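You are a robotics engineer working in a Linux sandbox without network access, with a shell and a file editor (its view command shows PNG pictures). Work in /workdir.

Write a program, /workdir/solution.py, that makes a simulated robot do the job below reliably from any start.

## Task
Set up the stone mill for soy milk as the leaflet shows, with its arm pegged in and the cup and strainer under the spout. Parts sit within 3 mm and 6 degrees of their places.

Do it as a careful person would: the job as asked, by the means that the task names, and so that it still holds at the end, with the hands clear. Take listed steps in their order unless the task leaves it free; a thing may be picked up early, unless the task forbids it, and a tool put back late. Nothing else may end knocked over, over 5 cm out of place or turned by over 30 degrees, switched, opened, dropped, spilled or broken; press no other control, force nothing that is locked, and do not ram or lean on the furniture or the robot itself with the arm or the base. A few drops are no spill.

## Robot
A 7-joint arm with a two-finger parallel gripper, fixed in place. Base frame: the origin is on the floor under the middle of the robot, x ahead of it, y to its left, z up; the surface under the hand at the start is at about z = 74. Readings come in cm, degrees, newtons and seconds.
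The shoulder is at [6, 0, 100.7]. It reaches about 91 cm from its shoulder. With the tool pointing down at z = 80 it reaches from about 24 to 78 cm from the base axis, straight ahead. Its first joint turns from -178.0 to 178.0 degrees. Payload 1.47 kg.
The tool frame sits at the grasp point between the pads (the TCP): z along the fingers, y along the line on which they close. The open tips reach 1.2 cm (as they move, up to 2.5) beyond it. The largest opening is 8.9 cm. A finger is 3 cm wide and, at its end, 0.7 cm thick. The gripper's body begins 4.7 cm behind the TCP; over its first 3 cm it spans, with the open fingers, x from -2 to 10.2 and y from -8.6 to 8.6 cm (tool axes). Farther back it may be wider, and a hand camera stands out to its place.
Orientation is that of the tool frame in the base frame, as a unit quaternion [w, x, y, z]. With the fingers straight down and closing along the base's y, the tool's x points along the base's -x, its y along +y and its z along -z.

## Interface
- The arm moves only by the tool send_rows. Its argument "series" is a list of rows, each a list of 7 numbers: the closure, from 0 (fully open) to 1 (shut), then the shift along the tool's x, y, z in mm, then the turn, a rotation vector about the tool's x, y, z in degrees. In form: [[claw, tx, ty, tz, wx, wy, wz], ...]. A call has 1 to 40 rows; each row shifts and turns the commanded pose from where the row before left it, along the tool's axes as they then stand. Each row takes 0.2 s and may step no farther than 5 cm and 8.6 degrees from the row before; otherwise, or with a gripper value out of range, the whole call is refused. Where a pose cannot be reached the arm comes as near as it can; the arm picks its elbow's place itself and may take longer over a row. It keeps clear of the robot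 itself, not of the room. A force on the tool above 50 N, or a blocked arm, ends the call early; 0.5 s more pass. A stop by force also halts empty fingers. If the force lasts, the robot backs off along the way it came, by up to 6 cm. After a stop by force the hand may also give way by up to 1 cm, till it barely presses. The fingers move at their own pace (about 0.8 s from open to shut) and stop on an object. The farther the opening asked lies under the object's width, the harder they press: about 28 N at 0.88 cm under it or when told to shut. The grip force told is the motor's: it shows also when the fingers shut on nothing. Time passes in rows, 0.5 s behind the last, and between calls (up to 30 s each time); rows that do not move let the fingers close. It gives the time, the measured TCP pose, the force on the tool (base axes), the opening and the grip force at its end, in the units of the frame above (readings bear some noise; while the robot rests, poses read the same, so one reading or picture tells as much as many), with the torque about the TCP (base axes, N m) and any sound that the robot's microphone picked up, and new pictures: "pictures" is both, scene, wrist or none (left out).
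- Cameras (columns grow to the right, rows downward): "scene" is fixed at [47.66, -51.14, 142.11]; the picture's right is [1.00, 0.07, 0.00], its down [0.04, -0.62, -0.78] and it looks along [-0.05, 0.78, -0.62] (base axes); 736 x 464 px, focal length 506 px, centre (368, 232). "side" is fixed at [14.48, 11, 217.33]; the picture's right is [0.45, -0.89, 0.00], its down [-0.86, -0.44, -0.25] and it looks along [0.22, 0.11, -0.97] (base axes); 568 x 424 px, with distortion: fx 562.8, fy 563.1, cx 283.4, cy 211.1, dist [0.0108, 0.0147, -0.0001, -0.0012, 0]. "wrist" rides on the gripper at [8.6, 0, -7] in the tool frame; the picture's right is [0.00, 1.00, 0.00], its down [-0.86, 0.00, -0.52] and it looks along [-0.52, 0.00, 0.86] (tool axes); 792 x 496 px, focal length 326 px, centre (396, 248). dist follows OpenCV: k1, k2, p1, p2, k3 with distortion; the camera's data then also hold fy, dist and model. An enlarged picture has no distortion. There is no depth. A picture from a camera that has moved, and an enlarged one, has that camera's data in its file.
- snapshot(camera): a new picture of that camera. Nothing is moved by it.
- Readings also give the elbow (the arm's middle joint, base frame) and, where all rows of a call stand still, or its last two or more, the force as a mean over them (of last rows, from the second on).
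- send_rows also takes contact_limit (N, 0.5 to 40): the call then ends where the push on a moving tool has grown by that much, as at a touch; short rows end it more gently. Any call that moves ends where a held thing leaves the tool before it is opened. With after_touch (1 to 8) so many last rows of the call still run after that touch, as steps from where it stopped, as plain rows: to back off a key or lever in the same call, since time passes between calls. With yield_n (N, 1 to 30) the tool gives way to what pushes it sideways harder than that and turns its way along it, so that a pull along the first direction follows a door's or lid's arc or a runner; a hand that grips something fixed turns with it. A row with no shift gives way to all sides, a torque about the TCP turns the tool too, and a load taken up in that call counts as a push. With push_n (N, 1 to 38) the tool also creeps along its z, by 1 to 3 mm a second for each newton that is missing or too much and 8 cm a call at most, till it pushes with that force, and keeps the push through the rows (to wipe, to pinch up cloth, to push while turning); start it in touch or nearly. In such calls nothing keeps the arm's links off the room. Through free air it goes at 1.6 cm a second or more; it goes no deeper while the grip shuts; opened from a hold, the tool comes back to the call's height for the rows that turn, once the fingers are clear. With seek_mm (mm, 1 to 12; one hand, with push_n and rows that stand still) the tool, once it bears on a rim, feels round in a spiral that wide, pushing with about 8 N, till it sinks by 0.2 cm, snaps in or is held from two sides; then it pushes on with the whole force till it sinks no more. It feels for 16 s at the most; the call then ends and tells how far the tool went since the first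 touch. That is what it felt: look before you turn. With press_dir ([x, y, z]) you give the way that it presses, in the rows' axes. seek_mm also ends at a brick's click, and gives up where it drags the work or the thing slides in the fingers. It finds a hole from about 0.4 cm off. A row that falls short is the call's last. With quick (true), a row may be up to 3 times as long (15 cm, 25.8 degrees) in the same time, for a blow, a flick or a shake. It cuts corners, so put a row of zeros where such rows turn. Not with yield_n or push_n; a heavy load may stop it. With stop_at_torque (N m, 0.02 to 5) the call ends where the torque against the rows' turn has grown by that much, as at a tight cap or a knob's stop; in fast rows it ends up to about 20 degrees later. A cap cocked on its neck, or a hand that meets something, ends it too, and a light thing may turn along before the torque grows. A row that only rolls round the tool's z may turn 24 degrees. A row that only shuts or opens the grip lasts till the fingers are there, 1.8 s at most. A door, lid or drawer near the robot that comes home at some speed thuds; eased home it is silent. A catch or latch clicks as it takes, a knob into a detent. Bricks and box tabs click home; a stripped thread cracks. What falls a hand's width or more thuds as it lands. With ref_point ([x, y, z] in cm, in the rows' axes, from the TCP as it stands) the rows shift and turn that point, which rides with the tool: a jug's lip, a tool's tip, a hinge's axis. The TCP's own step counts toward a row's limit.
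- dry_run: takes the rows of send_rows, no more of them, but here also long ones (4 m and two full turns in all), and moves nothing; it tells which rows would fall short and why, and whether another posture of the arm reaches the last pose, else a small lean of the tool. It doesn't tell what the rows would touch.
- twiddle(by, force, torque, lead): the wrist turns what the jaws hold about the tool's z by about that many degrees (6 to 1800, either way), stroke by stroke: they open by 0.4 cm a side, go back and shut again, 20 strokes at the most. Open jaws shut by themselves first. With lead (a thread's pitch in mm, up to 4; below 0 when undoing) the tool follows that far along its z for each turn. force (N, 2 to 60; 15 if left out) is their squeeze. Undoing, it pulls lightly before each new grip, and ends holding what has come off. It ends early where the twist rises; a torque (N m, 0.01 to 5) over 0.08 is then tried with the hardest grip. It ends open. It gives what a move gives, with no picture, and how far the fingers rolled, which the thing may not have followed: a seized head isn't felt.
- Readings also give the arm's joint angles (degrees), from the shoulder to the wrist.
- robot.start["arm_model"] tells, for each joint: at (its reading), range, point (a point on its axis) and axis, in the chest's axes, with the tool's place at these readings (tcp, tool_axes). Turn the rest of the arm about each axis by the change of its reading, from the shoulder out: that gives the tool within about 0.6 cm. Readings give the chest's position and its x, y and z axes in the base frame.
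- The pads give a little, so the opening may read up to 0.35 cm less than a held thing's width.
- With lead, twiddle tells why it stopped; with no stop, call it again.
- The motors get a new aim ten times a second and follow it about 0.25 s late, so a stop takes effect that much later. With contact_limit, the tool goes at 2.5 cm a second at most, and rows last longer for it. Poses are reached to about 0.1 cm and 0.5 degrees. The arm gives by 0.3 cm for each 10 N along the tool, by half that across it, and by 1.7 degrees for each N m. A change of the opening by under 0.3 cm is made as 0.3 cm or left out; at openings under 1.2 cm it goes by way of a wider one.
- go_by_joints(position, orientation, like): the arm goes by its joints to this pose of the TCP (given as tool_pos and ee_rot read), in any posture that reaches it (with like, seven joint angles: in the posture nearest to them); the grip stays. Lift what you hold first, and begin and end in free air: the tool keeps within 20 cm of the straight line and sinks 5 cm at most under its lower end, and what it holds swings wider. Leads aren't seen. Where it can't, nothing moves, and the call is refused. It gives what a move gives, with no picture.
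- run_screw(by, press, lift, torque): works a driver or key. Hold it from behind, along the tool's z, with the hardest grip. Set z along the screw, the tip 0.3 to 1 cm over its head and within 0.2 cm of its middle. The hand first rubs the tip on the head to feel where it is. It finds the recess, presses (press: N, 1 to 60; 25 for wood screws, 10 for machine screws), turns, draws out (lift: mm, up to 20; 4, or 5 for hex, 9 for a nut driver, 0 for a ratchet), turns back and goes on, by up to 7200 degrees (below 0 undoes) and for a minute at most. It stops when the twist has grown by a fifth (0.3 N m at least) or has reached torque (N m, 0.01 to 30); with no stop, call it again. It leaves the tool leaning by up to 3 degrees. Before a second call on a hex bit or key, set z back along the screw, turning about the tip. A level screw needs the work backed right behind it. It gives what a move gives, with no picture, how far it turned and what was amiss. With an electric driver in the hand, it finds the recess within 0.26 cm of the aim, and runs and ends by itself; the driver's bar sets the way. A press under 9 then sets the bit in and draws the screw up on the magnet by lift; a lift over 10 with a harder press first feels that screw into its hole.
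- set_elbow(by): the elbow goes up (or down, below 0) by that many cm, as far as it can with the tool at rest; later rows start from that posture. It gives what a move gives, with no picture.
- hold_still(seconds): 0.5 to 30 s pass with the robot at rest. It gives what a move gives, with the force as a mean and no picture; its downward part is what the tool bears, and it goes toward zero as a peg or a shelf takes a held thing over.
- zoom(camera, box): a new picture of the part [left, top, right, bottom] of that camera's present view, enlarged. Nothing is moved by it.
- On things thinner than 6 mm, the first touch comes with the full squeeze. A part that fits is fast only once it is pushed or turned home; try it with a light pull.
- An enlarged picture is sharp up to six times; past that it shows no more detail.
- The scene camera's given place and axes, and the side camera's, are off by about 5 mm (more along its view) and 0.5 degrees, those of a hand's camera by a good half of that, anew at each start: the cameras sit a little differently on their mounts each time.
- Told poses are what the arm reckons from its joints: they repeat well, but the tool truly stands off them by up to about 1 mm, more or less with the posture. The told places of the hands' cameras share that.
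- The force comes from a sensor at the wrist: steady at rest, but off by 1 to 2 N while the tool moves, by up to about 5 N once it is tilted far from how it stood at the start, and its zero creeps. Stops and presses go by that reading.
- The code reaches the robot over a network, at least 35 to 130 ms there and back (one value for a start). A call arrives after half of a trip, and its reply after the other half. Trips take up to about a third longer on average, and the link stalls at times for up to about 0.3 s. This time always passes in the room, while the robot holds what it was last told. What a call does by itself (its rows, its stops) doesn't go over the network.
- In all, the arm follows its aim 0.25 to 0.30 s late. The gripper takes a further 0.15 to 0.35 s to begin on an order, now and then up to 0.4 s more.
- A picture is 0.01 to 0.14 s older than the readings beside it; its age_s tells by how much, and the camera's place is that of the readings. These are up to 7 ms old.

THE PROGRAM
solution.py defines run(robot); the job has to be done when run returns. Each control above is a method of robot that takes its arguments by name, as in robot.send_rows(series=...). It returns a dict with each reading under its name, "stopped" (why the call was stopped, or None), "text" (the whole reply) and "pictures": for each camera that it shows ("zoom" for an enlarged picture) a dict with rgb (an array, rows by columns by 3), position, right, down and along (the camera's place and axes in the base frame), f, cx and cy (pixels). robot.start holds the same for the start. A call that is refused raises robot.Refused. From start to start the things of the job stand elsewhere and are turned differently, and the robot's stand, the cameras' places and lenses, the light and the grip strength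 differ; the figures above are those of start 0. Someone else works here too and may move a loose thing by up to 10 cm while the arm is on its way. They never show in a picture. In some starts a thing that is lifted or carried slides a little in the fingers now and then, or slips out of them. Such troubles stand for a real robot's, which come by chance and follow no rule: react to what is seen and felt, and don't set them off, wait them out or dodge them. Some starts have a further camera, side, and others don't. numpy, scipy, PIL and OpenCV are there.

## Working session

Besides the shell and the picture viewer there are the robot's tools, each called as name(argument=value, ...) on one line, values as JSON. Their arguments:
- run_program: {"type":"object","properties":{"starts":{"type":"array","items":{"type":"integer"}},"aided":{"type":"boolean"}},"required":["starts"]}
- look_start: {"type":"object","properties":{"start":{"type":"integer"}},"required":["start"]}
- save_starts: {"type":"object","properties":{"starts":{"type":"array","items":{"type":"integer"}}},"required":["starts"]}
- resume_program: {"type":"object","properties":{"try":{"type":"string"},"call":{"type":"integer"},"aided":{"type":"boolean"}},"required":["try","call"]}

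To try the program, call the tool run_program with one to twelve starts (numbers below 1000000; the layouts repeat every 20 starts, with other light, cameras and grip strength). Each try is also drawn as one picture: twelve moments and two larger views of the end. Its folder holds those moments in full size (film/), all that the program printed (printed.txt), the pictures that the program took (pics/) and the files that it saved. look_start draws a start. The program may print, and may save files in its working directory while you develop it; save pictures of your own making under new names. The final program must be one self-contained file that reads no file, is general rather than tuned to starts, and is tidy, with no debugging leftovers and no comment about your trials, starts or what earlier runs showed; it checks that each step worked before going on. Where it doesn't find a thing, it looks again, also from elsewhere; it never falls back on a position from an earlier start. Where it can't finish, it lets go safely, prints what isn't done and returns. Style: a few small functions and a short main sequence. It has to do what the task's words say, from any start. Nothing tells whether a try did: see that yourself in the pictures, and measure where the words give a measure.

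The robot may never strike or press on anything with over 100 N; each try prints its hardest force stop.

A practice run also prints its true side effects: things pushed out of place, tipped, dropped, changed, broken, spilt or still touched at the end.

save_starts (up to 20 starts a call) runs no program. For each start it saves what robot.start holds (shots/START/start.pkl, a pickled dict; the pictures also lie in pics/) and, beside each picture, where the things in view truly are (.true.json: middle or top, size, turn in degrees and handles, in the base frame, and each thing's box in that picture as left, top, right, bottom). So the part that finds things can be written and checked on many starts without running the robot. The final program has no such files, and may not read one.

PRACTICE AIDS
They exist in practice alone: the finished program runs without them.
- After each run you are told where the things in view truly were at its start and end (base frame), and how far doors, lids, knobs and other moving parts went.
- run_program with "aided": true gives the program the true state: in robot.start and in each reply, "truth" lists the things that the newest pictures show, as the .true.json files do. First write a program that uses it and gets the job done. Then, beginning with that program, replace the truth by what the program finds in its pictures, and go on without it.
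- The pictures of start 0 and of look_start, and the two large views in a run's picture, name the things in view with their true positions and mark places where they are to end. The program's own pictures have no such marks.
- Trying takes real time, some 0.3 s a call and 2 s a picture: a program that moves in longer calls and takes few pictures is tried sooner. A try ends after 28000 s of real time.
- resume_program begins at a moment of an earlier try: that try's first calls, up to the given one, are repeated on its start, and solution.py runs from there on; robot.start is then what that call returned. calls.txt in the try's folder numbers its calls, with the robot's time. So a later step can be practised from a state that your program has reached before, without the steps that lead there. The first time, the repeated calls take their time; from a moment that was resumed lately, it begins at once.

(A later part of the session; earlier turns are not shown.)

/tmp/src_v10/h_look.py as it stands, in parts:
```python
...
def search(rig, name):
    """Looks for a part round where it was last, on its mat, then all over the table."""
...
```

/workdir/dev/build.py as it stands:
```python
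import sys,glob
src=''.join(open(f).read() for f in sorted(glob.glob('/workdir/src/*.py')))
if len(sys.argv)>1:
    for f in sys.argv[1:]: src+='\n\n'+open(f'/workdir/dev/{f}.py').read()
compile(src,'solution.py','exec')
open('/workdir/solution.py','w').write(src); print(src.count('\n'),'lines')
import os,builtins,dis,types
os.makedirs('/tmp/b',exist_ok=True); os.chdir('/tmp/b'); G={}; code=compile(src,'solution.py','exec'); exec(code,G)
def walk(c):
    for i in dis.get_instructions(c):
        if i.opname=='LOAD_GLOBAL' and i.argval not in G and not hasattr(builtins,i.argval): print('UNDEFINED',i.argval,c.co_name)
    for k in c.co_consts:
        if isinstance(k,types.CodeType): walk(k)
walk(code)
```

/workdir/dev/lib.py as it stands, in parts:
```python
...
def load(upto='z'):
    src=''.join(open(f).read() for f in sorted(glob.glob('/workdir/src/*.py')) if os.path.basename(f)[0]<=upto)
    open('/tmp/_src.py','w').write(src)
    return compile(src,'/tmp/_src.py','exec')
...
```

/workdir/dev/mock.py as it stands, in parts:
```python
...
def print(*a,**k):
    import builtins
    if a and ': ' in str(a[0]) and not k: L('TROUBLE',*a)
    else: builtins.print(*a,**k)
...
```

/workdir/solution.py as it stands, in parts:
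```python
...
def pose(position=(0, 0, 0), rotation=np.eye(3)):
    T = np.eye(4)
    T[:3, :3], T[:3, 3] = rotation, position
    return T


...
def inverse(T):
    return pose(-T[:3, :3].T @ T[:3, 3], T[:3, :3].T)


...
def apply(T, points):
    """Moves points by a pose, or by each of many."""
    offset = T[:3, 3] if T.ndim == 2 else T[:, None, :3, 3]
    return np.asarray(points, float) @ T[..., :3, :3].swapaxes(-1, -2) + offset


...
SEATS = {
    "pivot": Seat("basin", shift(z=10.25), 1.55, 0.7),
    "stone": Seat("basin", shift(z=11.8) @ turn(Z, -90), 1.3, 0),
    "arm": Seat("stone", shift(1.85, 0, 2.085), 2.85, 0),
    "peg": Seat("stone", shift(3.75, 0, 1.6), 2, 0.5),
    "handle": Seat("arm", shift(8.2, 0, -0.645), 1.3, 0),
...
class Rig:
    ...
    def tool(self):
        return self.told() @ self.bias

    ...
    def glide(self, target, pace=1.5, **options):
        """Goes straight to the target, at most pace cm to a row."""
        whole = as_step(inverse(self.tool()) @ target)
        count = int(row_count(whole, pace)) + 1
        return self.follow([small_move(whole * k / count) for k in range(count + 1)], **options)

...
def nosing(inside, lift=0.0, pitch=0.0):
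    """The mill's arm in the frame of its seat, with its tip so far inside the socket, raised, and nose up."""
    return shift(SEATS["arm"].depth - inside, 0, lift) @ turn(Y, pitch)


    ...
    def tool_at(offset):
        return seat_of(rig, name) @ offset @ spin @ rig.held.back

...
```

View /workdir/runs/031_start2014/film.png

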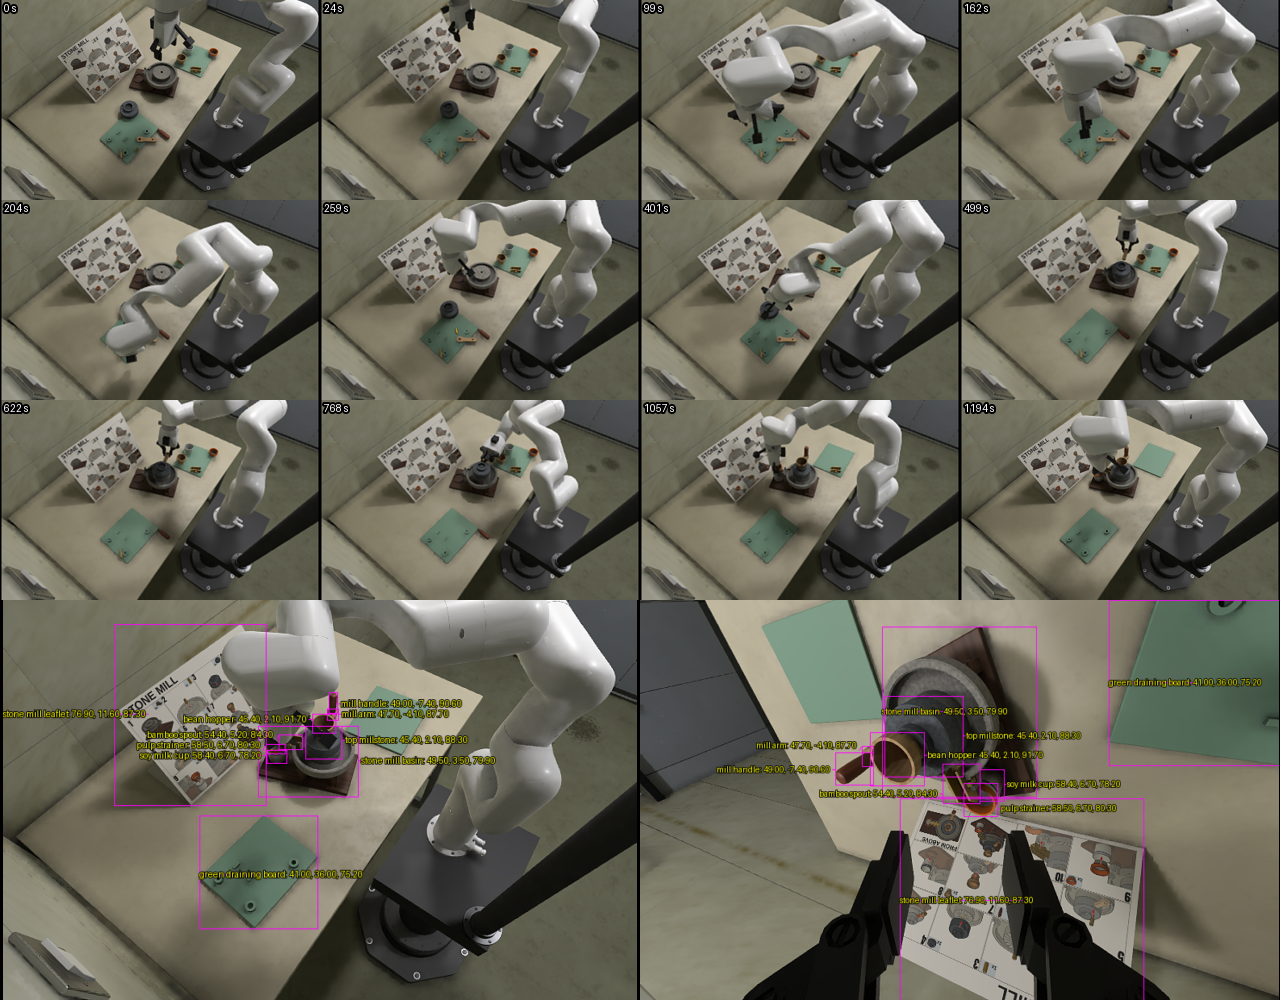

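```bash
cd /workdir; cat > /tmp/r027.txt <<'E'
1001 44.0 -13.3 -153|47.9 -11.3 85.6|47.9 -11.4 88.3 117|44.9 -5.5 87.7 118|46.2 -8.1 89.5|43.3 -2.4 90.6|47.9 -11.3 91.7|35.6 -17.6 78.2|35.8 -17.6 80.3|39.5 -15.6 84.3 -153
1003 40.3 -1.1 -162|44.5 0.2 85.6|44.5 0.1 88.3 109|42.4 6.4 87.7 108|43.3 3.6 89.5|41.4 9.7 90.6|44.5 0.1 91.7|31.4 -3.9 78.2|31.5 -3.8 80.3|35.6 -2.7 84.3 -162
1004 54.6 4.5 -101|55.5 8.8 85.6|55.6 8.8 88.3 168|49.1 10.1 87.7 170|51.9 9.6 89.5|45.7 10.6 90.6|55.6 8.8 91.7|52.9 -4.8 78.2|52.9 -4.8 80.3|53.7 -0.4 84.3 -101
1006 42.8 38.9 -148|46.5 41.1 85.6|46.6 41.0 88.3 122|43.0 46.6 87.7 122|44.6 44.2 89.5|41.2 49.5 90.6|46.5 41.0 91.7|34.9 33.8 78.2|35.1 33.9 80.3|38.6 36.2 84.3 -148
1008 44.9 -3.1 -175|49.2 -2.7 85.6|49.2 -2.8 88.3 96|48.5 3.8 87.7 96|48.9 1.0 89.5|48.2 7.2 90.6|49.2 -2.7 91.7|35.6 -3.9 78.2|35.6 -3.9 80.3|39.8 -3.6 84.3 -175
1010 49.6 48.3 28|45.7 46.3 85.6|45.7 46.4 88.3 -63|48.8 40.5 87.7 -61|47.4 43.0 89.5|50.5 37.4 90.6|45.6 46.4 91.7|57.9 52.8 78.2|58.0 52.8 80.3|54.0 50.6 84.3 28
1012 34.7 35.9 -79|33.9 40.1 85.6|34.0 40.2 88.3 -169|27.5 38.9 87.7 -169|30.2 39.5 89.5|24.1 38.2 90.6|34.0 40.2 91.7|36.5 26.5 78.2|36.6 26.6 80.3|35.7 30.9 84.3 -79
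1013 44.5 44.5 25|40.6 42.7 85.6|40.6 42.8 88.3 -65|43.4 36.8 87.7 -66|42.1 39.4 89.5|44.8 33.6 90.6|40.5 42.7 91.7|53.1 48.5 78.2|53.1 48.6 80.3|49.0 46.7 84.3 25
1016 52.9 37.8 -54|50.4 41.4 85.6|50.4 41.4 88.3 -144|45.0 37.5 87.7 -144|47.4 39.2 89.5|42.2 35.5 90.6|50.5 41.4 91.7|58.5 30.2 78.2|58.5 30.3 80.3|55.9 33.8 84.3 -54
1018 44.8 36.3 -153|48.7 38.3 85.6|48.7 38.3 88.3 117|45.7 44.2 87.7 117|47.0 41.6 89.5|44.2 47.2 90.6|48.6 38.2 91.7|36.4 32.0 78.2|36.5 32.0 80.3|40.4 34.0 84.3 -153
1019 44.8 39.8 -165|49.0 40.9 85.6|49.1 40.9 88.3 105|47.4 47.3 87.7 106|48.1 44.5 89.5|46.4 50.6 90.6|49.1 40.8 91.7|35.7 37.4 78.2|35.7 37.4 80.3|40.0 38.5 84.3 -165
E
cat > /tmp/sg.py <<'E'
import numpy as np
P=[('pivot',0,0),('stone',0,0),('arm',0,-6.65),('peg',0,-3.75),('handle',0,-10.05),('hopper',0,0),('cup',13.8,0),('strainer',13.8,0),('spout',9.39,0)]
E=[];S=[]
for l in open('/tmp/r027.txt').readlines()+open('/tmp/r031.txt').readlines():
    g=[np.array(s.split(),float) for s in l.split('|')]; s,bx,by,a=g[0]; r=np.radians(a)
    R=np.array([[np.cos(r),-np.sin(r)],[np.sin(r),np.cos(r)]]); o=np.array([bx,by])-R@(4.35,0)
    E.append([10*(R.T@(v[:2]-o)-(x,y)) for (n,x,y),v in zip(P,g[1:])]); S.append(int(s))
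E=np.array(E)
for k,(n,*_) in enumerate(P): print(n,'mean',E[:,k].mean(0).round(2),'sd',E[:,k].std(0).round(2))
print('2003',E[S.index(2003)].round(1).tolist())
print('stone - pivot',(E[:,1]-E[:,0]).mean(0).round(2),(E[:,1]-E[:,0]).std(0).round(2))
print('peg - stone',(E[:,3]-E[:,1]).mean(0).round(2),(E[:,3]-E[:,1]).std(0).round(2))
E
python3 /tmp/sg.py; grep -h "seated \(stone\|arm\|peg\|handle\|hopper\)" runs/027_start10{01,04,06,18}/log.txt | sed 's/^ *[0-9]* //' | head -50; grep -n "mill\b\|basin" shots/3/pics/000_scene.true.json | head -3; python3 -c "
import json;[print(t) for t in json.load(open('shots/3/pics/000_scene.true.json'))['things'][:3]]"
```

```text
pivot mean [-0.06  0.45] sd [0.5  0.45]
stone mean [-0.01  1.07] sd [0.75 0.56]
arm mean [0.1  1.18] sd [0.91 0.6 ]
peg mean [-0.19  1.13] sd [1.16 0.77]
handle mean [0.26 0.67] sd [0.82 0.76]
hopper mean [0.08 1.05] sd [0.95 0.76]
cup mean [-0.24  0.14] sd [0.67 0.69]
strainer mean [-0.17  0.13] sd [1.15 0.94]
spout mean [-0.24  0.17] sd [0.71 0.64]
2003 [[-0.5, 0.6], [-1.1, 1.9], [-0.9, 1.0], [-2.7, 2.0], [0.3, -0.1], [-1.1, 1.9], [-0.9, 0.1], [0.1, -0.2], [-1.1, -0.3]]
stone - pivot [0.05 0.62] [0.5  0.48]
peg - stone [-0.19  0.06] [0.64 0.56]
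c129 seated stone True [0.13 0.70]  [-0.03 -0.06 -0.11]
c176 seated arm True [0.15 0.90] swivel -0.13 [-0.04 -0.02 -0.14]
c218 seated peg True [0.08 0.34]  [-0.08 0.03 -0.01]
c267 seated handle True [0.07 0.31] swivel -0.26 [-0.05 -0.00 -0.05]
c313 seated hopper True [0.07 0.20]  [0.06 -0.02 -0.01]
c381   seated arm True [0.15 1.16] swivel -0.17 [-0.03 -0.00 -0.15]
c381   seated peg True [0.09 0.67]  [-0.09 0.01 -0.00]
c381   seated handle True [0.05 0.07] swivel -0.17 [-0.03 -0.04 0.01]
c381   seated hopper True [0.08 0.14]  [0.07 -0.02 -0.03]
c528  seated arm True [0.13 0.81] swivel -0.34 [-0.05 -0.01 -0.12]
c528  seated peg True [0.07 0.28]  [-0.07 -0.01 -0.00]
c528  seated handle True [0.04 0.34] swivel -0.34 [0.02 -0.02 -0.03]
c528  seated hopper True [0.08 0.03]  [0.07 -0.03 -0.03]
c131 seated stone True [0.11 0.36]  [-0.09 0.01 -0.07]
c176 seated arm True [0.14 1.95] swivel -0.16 [-0.00 0.12 -0.07]
c221 seated peg True [0.08 0.43]  [0.08 0.02 -0.01]
c265 seated handle True [0.06 0.90] swivel -0.06 [0.03 -0.03 -0.04]
c305 seated hopper True [0.02 0.31]  [-0.01 -0.01 -0.01]
c461  seated arm True [0.09 1.90] swivel 0.45 [-0.00 0.03 -0.08]
c461  seated peg True [0.12 1.04]  [0.10 -0.06 0.01]
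c461  seated handle True [0.07 0.81] swivel 0.45 [0.05 -0.02 -0.04]
c461  seated hopper True [0.02 0.42]  [0.02 -0.01 -0.00]
c132 seated stone True [0.11 0.22]  [-0.03 0.02 -0.11]
c180 seated arm True [0.09 1.31] swivel 0.51 [0.00 0.02 -0.08]
c222 seated peg True [0.03 0.25]  [-0.03 -0.02 -0.00]
c278 seated handle True [0.06 0.45] swivel -0.22 [-0.04 0.01 -0.05]
c318 seated hopper True [0.05 0.16]  [0.01 0.04 0.00]
c387   seated arm True [0.06 1.31] swivel -0.18 [-0.05 0.04 -0.02]
c387   seated peg True [0.07 0.20]  [-0.04 -0.02 0.06]
c387   seated handle True [0.03 0.41] swivel -0.18 [-0.02 0.01 -0.03]
c387   seated hopper True [0.10 0.11]  [0.03 0.04 0.09]
c495  seated arm True [0.07 1.38] swivel -0.12 [-0.05 0.04 -0.03]
c495  seated peg True [0.08 0.31]  [-0.04 -0.02 0.07]
c495  seated handle True [0.03 0.31] swivel -0.12 [-0.01 0.02 -0.01]
c495  seated hopper True [0.09 0.16]  [0.03 0.05 0.07]
c128 seated stone True [0.15 0.05]  [0.12 -0.01 -0.09]
c178 seated arm True [0.09 1.01] swivel -0.45 [0.06 -0.06 -0.04]
c225 seated peg True [0.03 0.43]  [0.00 0.03 0.01]
c277 seated handle True [0.11 0.35] swivel -0.04 [-0.08 -0.05 -0.05]
c318 seated hopper True [0.07 0.46]  [0.04 0.06 -0.01]
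c463  seated arm True [0.05 1.58] swivel 0.04 [-0.00 -0.04 -0.01]
c463  seated peg True [0.11 0.70]  [0.04 -0.00 0.10]
c463  seated handle True [0.07 0.09] swivel 0.04 [-0.06 -0.05 0.00]
c463  seated hopper True [0.14 0.07]  [0.07 0.09 0.06]
1:{"time_s": 0.0, "things": [{"name": "stone mill basin", "centre": [40.3, -1.1, 79.9], "size": [26.3, 17.0, 11.8], "yaw": -162.0, "tilt": 0, "foot_top_z": [74.0, 85.8], "box": [264, 173, 391, 290]}, {"name": "brass pivot", "centre": [32.2, 29.9, 76.4], "size": [1.2, 1.2, 2.8], "yaw": 18.0, "tilt": 0, "foot_top_z": [75.0, 77.8], "box": [235, 177, 242, 188]}, {"name": "top millstone", "centre": [48.7, 19.3, 77.5], "size": [9.4, 9.4, 5.1], "yaw": -175.0, "tilt": 12, "foot_top_z": [73.9, 81.0], "box": [296, 163, 334, 191]}, {"name": "mill arm", "centre": [49.3, 28.1, 75.5], "size": [9.6, 2.6, 1.3], "yaw": -5.0, "tilt": 10, "foot_top_z": [74.0, 77.0], "box": [284, 162, 319, 174]}, {"name": "locking peg", "centre": [48.9, 33.1, 76.2], "size": [1.2, 1.2, 4.5], "yaw": 91.0, "tilt": 0, "foot_top_z": [74.0, 78.5], "box": [289, 150, 294, 165]}, {"name": "mill handle", "centre": [34.2, 36.6, 78.6], "size": [2.2, 2.2, 7.3], "yaw": 57.0, "tilt": 0, "foot_top_z": [75.0, 82.3], "box": [227, 147, 239, 173]}, {"name": "bean hopper", "centre": [42.2, -25.9, 77.4], "size": [5.8, 5.8, 4.9], "yaw": 110.0, "tilt": 0, "foot_top_z": [75.0, 79.9], "box": [393, 275, 426, 312]}, {"name": "soy milk cup", "centre": [49.8, -42.1, 77.2], "size": [5.8, 5.8, 5.2], "yaw": 81.0, "tilt": 20, "foot_top_z": [73.6, 80.8], "box": [485, 313, 527, 357]}, {"name": "pulp strainer", "centre": [29.4, -40.8, 76.7], "size": [5.8, 5.8, 3.4], "yaw": 137.0, "tilt": 0, "foot_top_z": [75.0, 78.4], "box": [385, 371, 424, 412]}, {"name": "bamboo spout", "centre": [30.2, -22.9, 76.2], "size":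 [6.2, 4.1, 2.5], "yaw": 59.0, "tilt": 0, "foot_top_z": [75.0, 77.5], "box": [333, 306, 357, 338]}, {"name": "green draining board", "centre": [38.7, 25.4, 75.2], "size": [23.0, 19.0, 2.4], "yaw": -92.0, "tilt": 0, "foot_top_z": [74.0, 76.4], "box": [219, 158, 303, 225]}]}
{'name': 'stone mill basin', 'centre': [40.3, -1.1, 79.9], 'size': [26.3, 17.0, 11.8], 'yaw': -162.0, 'tilt': 0, 'foot_top_z': [74.0, 85.8], 'box': [264, 173, 391, 290]}
{'name': 'brass pivot', 'centre': [32.2, 29.9, 76.4], 'size': [1.2, 1.2, 2.8], 'yaw': 18.0, 'tilt': 0, 'foot_top_z': [75.0, 77.8], 'box': [235, 177, 242, 188]}
{'name': 'top millstone', 'centre': [48.7, 19.3, 77.5], 'size': [9.4, 9.4, 5.1], 'yaw': -175.0, 'tilt': 12, 'foot_top_z': [73.9, 81.0], 'box': [296, 163, 334, 191]}
```

```bash
cd /workdir; cat > /tmp/sg2.py <<'E'
import re,glob,sys,numpy as np
from collections import defaultdict
D=defaultdict(list); M=defaultdict(list)
for d in sorted(glob.glob('/workdir/runs/'+(sys.argv[1] if len(sys.argv)>1 else '02[1567]')+'_start*')):
    try: L=open(d+'/log.txt').read().split('\n')
    except FileNotFoundError: continue
    B=[re.search(r'truth\[(.*?)\] \S+ (\S+)',l) for l in L if 'seen basin True' in l and 'truth' in l]
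    if not B or B[0][1]!=B[-1][1]: continue
    r=np.radians(float(B[0][2])); R=np.array([[np.cos(r),-np.sin(r)],[np.sin(r),np.cos(r)]]); o=np.array(B[0][1].split(),float)[:2]-R@(4.35,0)
    stage=None; last={}
    for l in L:
        m=re.search(r'===== (\w+)',l)
        if m: stage=m[1]
        m=re.search(r'seen stone True.*?\[(.*?)\].*truth\[(.*?)\]',l)
        if m:
            e=10*R.T@(np.array(m[2].split(),float)[:2]-o); v=10*R.T@(np.array(m[1].split(),float)[:2]-o)
            if np.hypot(*e)<5: last[stage]=e,v
    for k,(e,v) in last.items(): D[k].append(e); M[k].append(v)
for k,E in D.items(): print('stone after',k,len(E),'true mean',np.mean(E,0).round(2),'sd',np.std(E,0).round(2),'| seen mean',np.mean(M[k],0).round(2))
E
python3 /tmp/sg2.py; for s in 1004 1006 1018 1012; do grep -A14 "slide_in" runs/027_start$s/log.txt | sed 's/^ *[0-9]* //' | grep "glide\|square" | cut -c1-110; echo; done
```

```text
stone after stone 42 true mean [-0.09 -0.05] sd [0.82 0.74] | seen mean [0.13 0.13]
stone after arm 42 true mean [-0.03  1.25] sd [0.6  0.64] | seen mean [0.04 1.22]
stone after peg 42 true mean [-0.02  1.2 ] sd [0.61 0.69] | seen mean [0.09 1.28]
stone after hopper 42 true mean [-0.02  1.2 ] sd [0.61 0.69] | seen mean [0.05 1.17]
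c159   glide True miss [-0.4 -0.8 0.4] [0.1 0.2 0.2] F [-0.8 -0.4 0.3]
c161   glide False miss [-2.3 0.2 -0.4] [-0.0 -0.4 0.3] F [-0.9 -0.3 0.2]
c162   glide True miss [-0.0 -0.2 1.0] [0.2 -0.1 -0.4] F [-0.9 -0.7 1.8]
c163   glide True miss [-0.2 0.1 -1.2] [-0.0 -0.0 0.1] F [-0.9 -0.3 0.5]
c164   glide True miss [-1.0 0.4 -0.9] [-0.1 0.2 0.0] F [-0.4 -0.4 -1.5]
c165   glide True miss [0.3 0.1 0.7] [-0.1 0.3 -0.2] F [-1.8 -0.9 -1.7]
c166   glide True miss [-0.7 0.5 -0.1] [-0.2 -0.2 0.0] F [-3.6 0.0 -0.9]
c166  square_up
c167   glide True miss [0.4 0.1 0.3] [0.0 0.0 -0.0] F [-6.8 -0.8 0.4]

c162   glide True miss [0.8 -0.5 -0.0] [-0.3 -0.3 -0.1] F [-0.2 0.6 -0.3]
c164   glide False miss [-1.4 1.5 0.1] [0.3 -0.2 -0.2] F [-0.6 1.0 -0.5]
c166   glide False miss [-0.1 -0.2 2.2] [-0.1 0.1 0.2] F [-0.4 0.5 -0.1]
c167   glide True miss [-0.2 0.4 0.6] [-0.1 -0.4 0.1] F [-0.5 0.7 0.3]
c168   glide True miss [0.6 -0.5 0.3] [-0.0 0.4 -0.4] F [-0.2 0.3 0.8]
c169   glide True miss [-0.1 0.0 -0.2] [0.3 -0.0 0.0] F [-0.5 0.3 -0.3]
c170   glide True miss [-0.3 0.6 0.1] [0.3 -0.0 0.1] F [-0.5 1.2 -0.2]
c170  square_up
c171   glide True miss [0.1 0.3 -0.2] [-0.5 0.0 -0.3] F [-0.7 0.7 -0.7]

c159   glide True miss [-0.5 -0.5 0.5] [-0.1 0.3 0.0] F [0.8 0.3 0.4]
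c161   glide False miss [-1.4 1.0 -0.6] [0.0 -0.2 0.1] F [0.2 0.3 0.3]
c163   glide False miss [0.1 1.2 1.7] [-0.0 0.1 0.1] F [0.8 0.5 1.3]
c164   glide True miss [0.7 -0.4 0.3] [-0.0 0.2 0.0] F [0.6 0.7 1.5]
c165   glide True miss [0.3 0.3 -0.4] [-0.2 -0.0 -0.1] F [1.0 0.5 0.7]
c166   glide True miss [0.8 0.1 0.6] [0.2 0.2 -0.2] F [0.0 1.1 -2.6]
c167   glide True miss [-0.7 -0.1 -0.1] [0.0 -0.1 -0.0] F [1.3 1.4 0.1]
c167  square_up
c168   glide True miss [0.4 0.2 -0.1] [0.0 0.1 0.3] F [0.6 0.5 0.5]

c156   glide True miss [-0.3 -0.3 -0.1] [0.0 0.5 0.0] F [0.1 -0.3 0.1]
c158   glide False miss [-2.4 -0.3 -0.7] [0.1 0.0 0.0] F [0.4 0.0 0.0]
c159   glide True miss [0.2 0.2 0.8] [0.2 -0.3 0.0] F [0.1 -0.2 1.7]
c160   glide True miss [-0.4 -0.4 -0.2] [-0.3 -0.1 0.1] F [-0.1 -0.5 1.2]
c161   glide True miss [-0.4 -0.3 0.4] [-0.1 0.3 0.0] F [0.3 -0.2 -0.1]
c162   glide True miss [1.1 0.4 -0.9] [-0.1 0.2 0.0] F [0.2 -0.7 0.4]
c163   glide True miss [-0.2 -0.0 -0.2] [0.1 -0.0 0.0] F [-0.7 -0.8 -0.6]
c163  square_up
c164   glide True miss [-0.1 0.3 0.2] [0.1 0.0 -0.1] F [-0.5 0.1 -0.1]
```

```bash
cd /workdir; cp solution.py /tmp/solution_v10_clean.py; cp solution.py dev/solution_v10_clean.txt
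cat > dev/exp2.py <<'E'
_variant=[None]
def slide_in(rig, seat, tool_at):
    def tip():
        x, _, z = apply(inverse(seat) @ rig.tool(), rig.held.pose[:3, 3])
        return SEATS["arm"].depth - x, z
    D=SEATS['arm'].depth; v=int(abs(rig.things['basin'].centre[0])*1000)%2; L('VARIANT','AB'[v])
    rig.glide(tool_at(nosing(-0.3, 0.3, 10)), 0.1, contact_limit=5)
    rig.glide(tool_at(nosing(0.3, 0.3, 10)), 0.04, contact_limit=2.5)
    rig.glide(tool_at(nosing(tip()[0], -0.2, 10)), 0.04, contact_limit=2.5)
    floor = tip()[1] - 0.04
    for inside, lift, pitch in [(0.5, floor, 5), (0.9, floor, 0), (2.3, floor / 2, 0)]+[[(D+.03,0,0)],[(D+.15,0,0),(D+.02,0,0)]][v]:
        rig.glide(tool_at(nosing(inside, lift, pitch)), 0.07, contact_limit=5); L('tip',_f(tip()))
        if tip()[0] < inside - 0.35:
            break
    if tip()[0] > 2:
        return True
    rig.glide(pose((tip()[0] + 1) * seat[:3, 0]) @ rig.tool(), 0.2)
    return False
def missing(rig): return [n for n in list(SEATS)[:4] if n not in rig.mounted]
E
python3 dev/build.py trace exp2
```

```text
2056 lines
```

run_program(starts=[2100,2101,2104,2106,2107,2108,2109,2111,2113,2116,2118,2119], aided=true)

```text
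start 2100: the program ran to its end; ended at 646 s after 346 calls; force stops 0; side effects: none; picture: runs/032_start2100/film.png
truly, at the start (base frame, cm): stone mill basin middle [48.8, 34.7, 79.9], turned 77.0 degrees; brass pivot middle [15.5, 47.3, 76.4], turned 47.0 degrees; top millstone middle [23.1, 52.4, 77.5], turned -125.0 degrees; mill arm middle [15.3, 56.1, 76.5], turned -125.0 degrees; locking peg middle [26.6, 45.4, 76.2], turned 72.0 degrees; mill handle middle [19.9, 44.6, 78.6], turned -15.0 degrees; bean hopper middle [63.5, 16.9, 77.4], turned 120.0 degrees; soy milk cup middle [69.0, 3.3, 77.6], turned 62.0 degrees; pulp strainer middle [65.4, -6.7, 76.2], turned -173.0 degrees; bamboo spout middle [55.3, 13.3, 76.2], turned 80.0 degrees; green draining board middle [17.0, 52.4, 75.2], turned -35.0 degrees
truly, at the end (base frame, cm): stone mill basin middle [48.8, 34.7, 79.9], turned 77.0 degrees; brass pivot middle [47.7, 30.6, 85.6], turned 18.0 degrees; top millstone middle [47.7, 30.5, 88.3], turned -13.0 degrees; mill arm middle [54.2, 29.0, 87.7], turned -14.0 degrees; locking peg middle [51.5, 29.7, 89.5], turned 30.0 degrees; mill handle middle [19.9, 44.6, 78.6], turned -15.0 degrees; bean hopper middle [63.5, 16.9, 77.4], turned 120.0 degrees; soy milk cup middle [69.0, 3.3, 77.6], turned 62.0 degrees; pulp strainer middle [65.4, -6.7, 76.2], turned -173.0 degrees; bamboo spout middle [55.3, 13.3, 76.2], turned 80.0 degrees; stone mill leaflet middle [67.7, 55.9, 87.3], turned -44.0 degrees; green draining board middle [17.0, 52.4, 75.2], turned -35.0 degrees
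The mill is set up.

start 2101: the program ran to its end; ended at 422 s after 228 calls; force stops 0; side effects: none; picture: runs/032_start2101/film.png
truly, at the start (base frame, cm): stone mill basin middle [43.9, -13.3, 79.9], turned -153.0 degrees; brass pivot middle [49.4, 28.4, 75.4], turned 37.0 degrees; top millstone middle [47.3, 13.4, 77.3], turned 156.0 degrees; mill arm middle [38.7, 27.5, 75.7], turned 50.0 degrees; locking peg middle [30.8, 8.0, 76.2], turned 31.0 degrees; mill handle middle [29.2, 16.6, 78.6], turned 48.0 degrees; bean hopper middle [52.4, -33.7, 76.3], turned 140.0 degrees; soy milk cup middle [47.1, -48.5, 77.6], turned 7.0 degrees; pulp strainer middle [33.3, -52.0, 76.7], turned 162.0 degrees; bamboo spout middle [34.4, -35.3, 76.2], turned -143.0 degrees; green draining board middle [38.3, -42.2, 74.5], turned -90.0 degrees
truly, at the end (base frame, cm): stone mill basin middle [44.0, -13.3, 79.9], turned -153.0 degrees; brass pivot middle [47.7, -11.2, 85.6], turned -2.0 degrees; top millstone middle [47.8, -11.3, 88.3], turned 117.0 degrees; mill arm middle [44.8, -5.4, 87.7], turned 118.0 degrees; locking peg middle [46.1, -8.1, 89.5], turned 7.0 degrees; mill handle middle [29.2, 16.6, 78.6], turned 48.0 degrees; bean hopper middle [52.4, -33.7, 76.3], turned 140.0 degrees; soy milk cup middle [47.1, -48.5, 77.6], turned 7.0 degrees; pulp strainer middle [33.3, -52.0, 76.7], turned 162.0 degrees; bamboo spout middle [34.4, -35.3, 76.2], turned -143.0 degrees; green draining board middle [38.3, -42.2, 74.5], turned -90.0 degrees
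The mill is set up.

start 2104: the program ran to its end; ended at 407 s after 228 calls; force stops 0; side effects: none; picture: runs/032_start2104/film.png
truly, at the start (base frame, cm): stone mill basin middle [54.6, 4.5, 79.9], turned -101.0 degrees; brass pivot middle [40.8, 47.7, 76.4], turned -24.0 degrees; top millstone middle [53.1, 30.7, 77.5], turned -96.0 degrees; mill arm middle [39.6, 38.9, 76.3], turned -107.0 degrees; locking peg middle [35.1, 31.0, 75.6], turned -169.0 degrees; mill handle middle [43.5, 27.6, 78.6], turned 119.0 degrees; bean hopper middle [50.5, -19.7, 77.4], turned -49.0 degrees; soy milk cup middle [52.7, -32.0, 77.6], turned -40.0 degrees; pulp strainer middle [38.5, -34.3, 76.7], turned -159.0 degrees; bamboo spout middle [35.3, -19.0, 76.2], turned 52.0 degrees; stone mill leaflet middle [82.6, 9.3, 87.3], turned -90.0 degrees; green draining board middle [42.0, 36.9, 75.2], turned -77.0 degrees
truly, at the end (base frame, cm): stone mill basin middle [54.6, 4.5, 79.9], turned -101.0 degrees; brass pivot middle [55.5, 8.8, 85.6], turned -62.0 degrees; top millstone middle [55.6, 8.8, 88.3], turned 169.0 degrees; mill arm middle [49.0, 10.0, 87.7], turned 169.0 degrees; locking peg middle [51.8, 9.5, 89.5], turned 35.0 degrees; mill handle middle [43.5, 27.6, 78.6], turned 119.0 degrees; bean hopper middle [50.5, -19.7, 77.4], turned -49.0 degrees; soy milk cup middle [52.7, -32.0, 77.6], turned -40.0 degrees; pulp strainer middle [38.5, -34.3, 76.7], turned -159.0 degrees; bamboo spout middle [35.3, -19.0, 76.2], turned 52.0 degrees; green draining board middle [44.3, -25.5, 74.5], turned -85.0 degrees
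The mill is set up.

start 2106: the program ran to its end; ended at 426 s after 230 calls; force stops 0; side effects: none; picture: runs/032_start2106/film.png
truly, at the start (base frame, cm): stone mill basin middle [42.8, 38.9, 79.9], turned -148.0 degrees; brass pivot middle [10.4, 56.4, 76.4], turned 20.0 degrees; top millstone middle [19.8, 57.4, 77.5], turned -132.0 degrees; mill arm middle [8.6, 64.5, 75.7], turned -155.0 degrees; locking peg middle [23.5, 51.2, 76.2], turned -158.0 degrees; mill handle middle [-2.7, 64.5, 75.1], turned -139.0 degrees; bean hopper middle [54.8, 23.7, 77.4], turned 109.0 degrees; soy milk cup middle [61.8, 11.3, 77.6], turned -112.0 degrees; pulp strainer middle [52.4, 4.4, 76.7], turned -20.0 degrees; bamboo spout middle [44.4, 13.0, 76.2], turned 77.0 degrees; green draining board middle [54.4, 15.0, 74.5], turned -41.0 degrees
truly, at the end (base frame, cm): stone mill basin middle [42.8, 38.9, 79.9], turned -148.0 degrees; brass pivot middle [46.5, 41.1, 85.6], turned -29.0 degrees; top millstone middle [46.6, 41.1, 88.3], turned 123.0 degrees; mill arm middle [43.0, 46.6, 87.7], turned 123.0 degrees; locking peg middle [44.5, 44.2, 89.5], turned -139.0 degrees; mill handle middle [-2.7, 64.5, 75.1], turned -139.0 degrees; bean hopper middle [54.8, 23.7, 77.4], turned 109.0 degrees; soy milk cup middle [61.8, 11.3, 77.6], turned -112.0 degrees; pulp strainer middle [52.4, 4.4, 76.7], turned -20.0 degrees; bamboo spout middle [44.4, 13.0, 76.2], turned 77.0 degrees; green draining board middle [13.7, 58.1, 75.2], turned -42.0 degrees
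The mill is set up.

start 2107: the program ran to its end; ended at 505 s after 288 calls; force stops 0; side effects: none; picture: runs/032_start2107/film.png
truly, at the start (base frame, cm): stone mill basin middle [43.3, 43.1, 79.9], turned 35.0 degrees; brass pivot middle [12.2, 67.3, 76.4], turned 34.0 degrees; top millstone middle [34.8, 61.7, 77.3], turned -169.0 degrees; mill arm middle [16.0, 60.0, 75.7], turned 44.0 degrees; locking peg middle [27.9, 67.3, 76.2], turned 47.0 degrees; mill handle middle [10.2, 71.0, 77.6], turned 66.0 degrees; bean hopper middle [57.6, 32.4, 77.4], turned -173.0 degrees; soy milk cup middle [74.8, 19.2, 77.2], turned 138.0 degrees; pulp strainer middle [63.7, 10.1, 76.7], turned 94.0 degrees; bamboo spout middle [55.2, 15.3, 76.2], turned 154.0 degrees; green draining board middle [18.6, 62.3, 75.2], turned -45.0 degrees
truly, at the end (base frame, cm): stone mill basin middle [43.3, 43.1, 79.9], turned 35.0 degrees; brass pivot middle [39.7, 40.6, 85.6], turned -38.0 degrees; top millstone middle [39.7, 40.7, 88.3], turned -55.0 degrees; mill arm middle [43.5, 35.3, 87.7], turned -56.0 degrees; locking peg middle [41.9, 37.6, 89.5], turned 51.0 degrees; mill handle middle [10.2, 71.0, 77.6], turned 66.0 degrees; bean hopper middle [57.6, 32.4, 77.4], turned -173.0 degrees; soy milk cup middle [74.8, 19.2, 77.2], turned 138.0 degrees; pulp strainer middle [63.7, 10.1, 76.7], turned 94.0 degrees; bamboo spout middle [55.2, 15.3, 76.2], turned 154.0 degrees; green draining board middle [60.9, 22.8, 74.5], turned -38.0 degrees
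The mill is set up.

start 2108: the program ran to its end; ended at 446 s after 238 calls; force stops 0; side effects: none; picture: runs/032_start2108/film.png
truly, at the start (base frame, cm): stone mill basin middle [44.9, -3.1, 79.9], turned -175.0 degrees; brass pivot middle [51.0, 28.7, 76.4], turned 88.0 degrees; top millstone middle [46.3, 20.8, 77.5], turned -91.0 degrees; mill arm middle [40.4, 30.5, 75.7], turned 8.0 degrees; locking peg middle [39.5, 18.0, 74.6], turned 98.0 degrees; mill handle middle [40.0, 41.5, 78.6], turned -127.0 degrees; bean hopper middle [53.5, -19.0, 77.4], turned -68.0 degrees; soy milk cup middle [53.7, -40.4, 77.3], turned 107.0 degrees; pulp strainer middle [37.9, -36.5, 76.7], turned 172.0 degrees; bamboo spout middle [36.1, -19.7, 76.2], turned -45.0 degrees; green draining board middle [44.8, -28.1, 74.5], turned -88.0 degrees
truly, at the end (base frame, cm): stone mill basin middle [44.9, -3.1, 79.9], turned -175.0 degrees; brass pivot middle [49.2, -2.7, 85.6], turned 46.0 degrees; top millstone middle [49.3, -2.8, 88.3], turned 95.0 degrees; mill arm middle [48.7, 3.9, 87.7], turned 95.0 degrees; locking peg middle [48.9, 0.9, 89.5], turned -144.0 degrees; mill handle middle [40.0, 41.5, 78.6], turned -127.0 degrees; bean hopper middle [53.5, -19.0, 77.4], turned -68.0 degrees; soy milk cup middle [53.7, -40.4, 77.3], turned 107.0 degrees; pulp strainer middle [37.9, -36.5, 76.7], turned 172.0 degrees; bamboo spout middle [36.1, -19.7, 76.2], turned -45.0 degrees; green draining board middle [44.8, -28.1, 74.5], turned -88.0 degrees
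The mill is set up.

start 2109: the program ran to its end; ended at 444 s after 242 calls; force stops 0; side effects: none; picture: runs/032_start2109/film.png
truly, at the start (base frame, cm): stone mill basin middle [53.0, 37.9, 79.9], turned 27.0 degrees; brass pivot middle [8.3, 53.6, 75.4], turned 28.0 degrees; top millstone middle [29.2, 42.9, 77.5], turned -70.0 degrees; mill arm middle [15.8, 47.4, 75.7], turned -6.0 degrees; locking peg middle [18.7, 63.2, 75.6], turned -33.0 degrees; mill handle middle [22.8, 61.1, 78.6], turned -33.0 degrees; bean hopper middle [62.7, 21.4, 77.4], turned 57.0 degrees; soy milk cup middle [73.2, 13.4, 77.6], turned 116.0 degrees; pulp strainer middle [62.1, 5.5, 76.7], turned 28.0 degrees; bamboo spout middle [71.3, 0.0, 75.9], turned -134.0 degrees; green draining board middle [23.2, 52.6, 75.2], turned -47.0 degrees
truly, at the end (base frame, cm): stone mill basin middle [53.0, 37.9, 79.9], turned 27.0 degrees; brass pivot middle [49.1, 36.0, 85.6], turned -15.0 degrees; top millstone middle [49.2, 36.1, 88.3], turned -62.0 degrees; mill arm middle [52.3, 30.2, 87.7], turned -63.0 degrees; locking peg middle [50.9, 32.8, 89.5], turned -166.0 degrees; mill handle middle [22.8, 61.1, 78.6], turned -33.0 degrees; bean hopper middle [62.7, 21.4, 77.4], turned 57.0 degrees; soy milk cup middle [73.2, 13.4, 77.6], turned 116.0 degrees; pulp strainer middle [62.1, 5.5, 76.7], turned 28.0 degrees; bamboo spout middle [71.3, 0.0, 75.9], turned -134.0 degrees; green draining board middle [23.2, 52.6, 75.2], turned -47.0 degrees
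The mill is set up.

start 2111: the program ran to its end; ended at 501 s after 269 calls; force stops 0; side effects: none; picture: runs/032_start2111/film.png
truly, at the start (base frame, cm): stone mill basin middle [40.9, 35.2, 79.9], turned -115.0 degrees; brass pivot middle [12.1, 57.1, 76.4], turned 58.0 degrees; top millstone middle [28.8, 50.8, 77.5], turned 146.0 degrees; mill arm middle [20.7, 60.3, 76.1], turned 5.0 degrees; locking peg middle [5.6, 54.6, 75.6], turned 123.0 degrees; mill handle middle [19.6, 40.2, 78.6], turned -129.0 degrees; bean hopper middle [57.0, 19.4, 77.4], turned -106.0 degrees; soy milk cup middle [64.5, 5.3, 77.6], turned -47.0 degrees; pulp strainer middle [58.6, -1.0, 76.7], turned 83.0 degrees; bamboo spout middle [51.2, 12.5, 76.2], turned -48.0 degrees; green draining board middle [58.8, 11.2, 74.5], turned -48.0 degrees
truly, at the end (base frame, cm): stone mill basin middle [40.9, 35.2, 79.9], turned -115.0 degrees; brass pivot middle [42.8, 39.1, 85.6], turned 5.0 degrees; top millstone middle [42.9, 39.1, 88.3], turned 155.0 degrees; mill arm middle [36.9, 42.0, 87.7], turned 155.0 degrees; locking peg middle [39.5, 40.7, 89.5], turned 81.0 degrees; mill handle middle [19.6, 40.2, 78.6], turned -129.0 degrees; bean hopper middle [57.0, 19.4, 77.4], turned -106.0 degrees; soy milk cup middle [64.5, 5.3, 77.6], turned -47.0 degrees; pulp strainer middle [58.6, -1.0, 76.7], turned 83.0 degrees; bamboo spout middle [51.2, 12.5, 76.2], turned -48.0 degrees; green draining board middle [58.8, 11.2, 74.5], turned -48.0 degrees
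The mill is set up.

start 2113: the program ran to its end; ended at 445 s after 241 calls; force stops 0; side effects: none; picture: runs/032_start2113/film.png
truly, at the start (base frame, cm): stone mill basin middle [44.5, 44.5, 79.9], turned 25.0 degrees; brass pivot middle [9.8, 54.6, 76.4], turned 34.0 degrees; top millstone middle [24.9, 56.1, 77.5], turned -142.0 degrees; mill arm middle [12.1, 66.3, 75.7], turned -71.0 degrees; locking peg middle [20.5, 69.9, 75.6], turned 82.0 degrees; mill handle middle [15.8, 58.1, 78.6], turned 41.0 degrees; bean hopper middle [66.3, 23.3, 77.4], turned 180.0 degrees; soy milk cup middle [76.6, 16.4, 77.2], turned -82.0 degrees; pulp strainer middle [58.9, 6.5, 76.7], turned 70.0 degrees; bamboo spout middle [57.3, 26.8, 76.2], turned -139.0 degrees; green draining board middle [19.1, 57.9, 75.2], turned -52.0 degrees
truly, at the end (base frame, cm): stone mill basin middle [44.5, 44.5, 79.9], turned 25.0 degrees; brass pivot middle [40.6, 42.7, 85.6], turned -5.0 degrees; top millstone middle [40.5, 42.8, 88.3], turned -65.0 degrees; mill arm middle [43.4, 36.8, 87.7], turned -64.0 degrees; locking peg middle [42.0, 39.4, 89.5], turned -154.0 degrees; mill handle middle [15.8, 58.1, 78.6], turned 41.0 degrees; bean hopper middle [66.3, 23.3, 77.4], turned 180.0 degrees; soy milk cup middle [76.6, 16.4, 77.2], turned -82.0 degrees; pulp strainer middle [58.9, 6.5, 76.7], turned 70.0 degrees; bamboo spout middle [57.3, 26.8, 76.2], turned -139.0 degrees; green draining board middle [19.1, 57.9, 75.2], turned -52.0 degrees
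The mill is set up.

start 2116: the program ran to its end; ended at 616 s after 331 calls; force stops 0; side effects: none; picture: runs/032_start2116/film.png
truly, at the start (base frame, cm): stone mill basin middle [52.9, 37.8, 79.9], turned -54.0 degrees; brass pivot middle [28.7, 45.9, 76.4], turned -178.0 degrees; top millstone middle [36.4, 53.6, 77.5], turned 28.0 degrees; mill arm middle [19.1, 47.3, 75.7], turned 138.0 degrees; locking peg middle [17.8, 58.3, 75.6], turned 79.0 degrees; mill handle middle [27.3, 61.4, 78.6], turned -80.0 degrees; bean hopper middle [69.3, 21.1, 77.4], turned -3.0 degrees; soy milk cup middle [77.8, 12.2, 77.6], turned -31.0 degrees; pulp strainer middle [70.1, 2.2, 76.7], turned -48.0 degrees; bamboo spout middle [60.1, 9.1, 76.2], turned -100.0 degrees; green draining board middle [25.6, 52.9, 75.2], turned -37.0 degrees
truly, at the end (base frame, cm): stone mill basin middle [52.9, 37.8, 79.9], turned -54.0 degrees; brass pivot middle [50.3, 41.3, 85.6], turned 156.0 degrees; top millstone middle [50.4, 41.3, 88.3], turned -144.0 degrees; mill arm middle [44.9, 37.5, 87.7], turned -145.0 degrees; locking peg middle [47.2, 39.1, 89.5], turned -143.0 degrees; mill handle middle [27.3, 61.4, 78.6], turned -80.0 degrees; bean hopper middle [69.3, 21.1, 77.4], turned -3.0 degrees; soy milk cup middle [77.8, 12.2, 77.6], turned -31.0 degrees; pulp strainer middle [70.1, 2.2, 76.7], turned -48.0 degrees; bamboo spout middle [60.1, 9.1, 76.2], turned -100.0 degrees; green draining board middle [67.0, 12.3, 74.5], turned -48.0 degrees
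The mill is set up.

start 2118: the program ran to its end; ended at 480 s after 251 calls; force stops 0; side effects: none; picture: runs/032_start2118/film.png
truly, at the start (base frame, cm): stone mill basin middle [44.8, 36.3, 79.9], turned -153.0 degrees; brass pivot middle [12.3, 58.1, 76.4], turned 138.0 degrees; top millstone middle [28.6, 56.3, 77.5], turned -51.0 degrees; mill arm middle [21.8, 72.0, 74.7], turned -36.0 degrees; locking peg middle [15.4, 52.5, 75.6], turned -130.0 degrees; mill handle middle [31.4, 48.2, 75.1], turned -116.0 degrees; bean hopper middle [58.1, 20.5, 77.4], turned -21.0 degrees; soy milk cup middle [69.9, 9.0, 77.6], turned 32.0 degrees; pulp strainer middle [59.0, 3.9, 76.7], turned 168.0 degrees; bamboo spout middle [50.8, 16.9, 76.2], turned 121.0 degrees; green draining board middle [63.6, 13.6, 74.5], turned -56.0 degrees; stone mill leaflet middle [73.2, 55.4, 87.3], turned -56.0 degrees
truly, at the end (base frame, cm): stone mill basin middle [44.8, 36.3, 79.9], turned -153.0 degrees; brass pivot middle [48.7, 38.2, 85.6], turned 111.0 degrees; top millstone middle [48.8, 38.1, 88.3], turned 117.0 degrees; mill arm middle [45.8, 44.1, 87.7], turned 116.0 degrees; locking peg middle [47.1, 41.5, 89.5], turned 56.0 degrees; mill handle middle [31.4, 48.2, 75.1], turned -116.0 degrees; bean hopper middle [58.1, 20.5, 77.4], turned -21.0 degrees; soy milk cup middle [69.9, 9.0, 77.6], turned 32.0 degrees; pulp strainer middle [59.0, 3.9, 76.7], turned 168.0 degrees; bamboo spout middle [50.8, 16.9, 76.2], turned 121.0 degrees; green draining board middle [63.6, 13.6, 74.5], turned -56.0 degrees
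The mill is set up.

start 2119: the program ran to its end; ended at 462 s after 262 calls; force stops 0; side effects: none; picture: runs/032_start2119/film.png
truly, at the start (base frame, cm): stone mill basin middle [44.8, 39.8, 79.9], turned -165.0 degrees; brass pivot middle [14.7, 66.4, 76.4], turned 95.0 degrees; top millstone middle [21.2, 50.9, 77.5], turned -139.0 degrees; mill arm middle [11.7, 46.2, 75.7], turned 174.0 degrees; locking peg middle [20.5, 63.8, 74.6], turned -141.0 degrees; mill handle middle [27.6, 46.5, 77.6], turned -160.0 degrees; bean hopper middle [59.5, 16.5, 77.4], turned -59.0 degrees; soy milk cup middle [61.1, -1.7, 77.6], turned 89.0 degrees; pulp strainer middle [53.8, 4.0, 76.7], turned 43.0 degrees; bamboo spout middle [50.1, 16.0, 76.2], turned -103.0 degrees; green draining board middle [15.2, 52.4, 75.2], turned -49.0 degrees
truly, at the end (base frame, cm): stone mill basin middle [44.8, 39.8, 79.9], turned -165.0 degrees; brass pivot middle [49.0, 41.0, 85.6], turned 45.0 degrees; top millstone middle [49.0, 41.0, 88.3], turned 105.0 degrees; mill arm middle [47.3, 47.5, 87.7], turned 106.0 degrees; locking peg middle [48.0, 44.7, 89.5], turned -90.0 degrees; mill handle middle [27.6, 46.5, 77.6], turned -160.0 degrees; bean hopper middle [59.5, 16.5, 77.4], turned -59.0 degrees; soy milk cup middle [61.1, -1.7, 77.6], turned 89.0 degrees; pulp strainer middle [53.8, 4.0, 76.7], turned 43.0 degrees; bamboo spout middle [50.1, 16.0, 76.2], turned -103.0 degrees; green draining board middle [15.2, 52.3, 75.2], turned -49.0 degrees; stone mill leaflet middle [61.7, 61.9, 87.3], turned -46.0 degrees
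The mill is set up.
```

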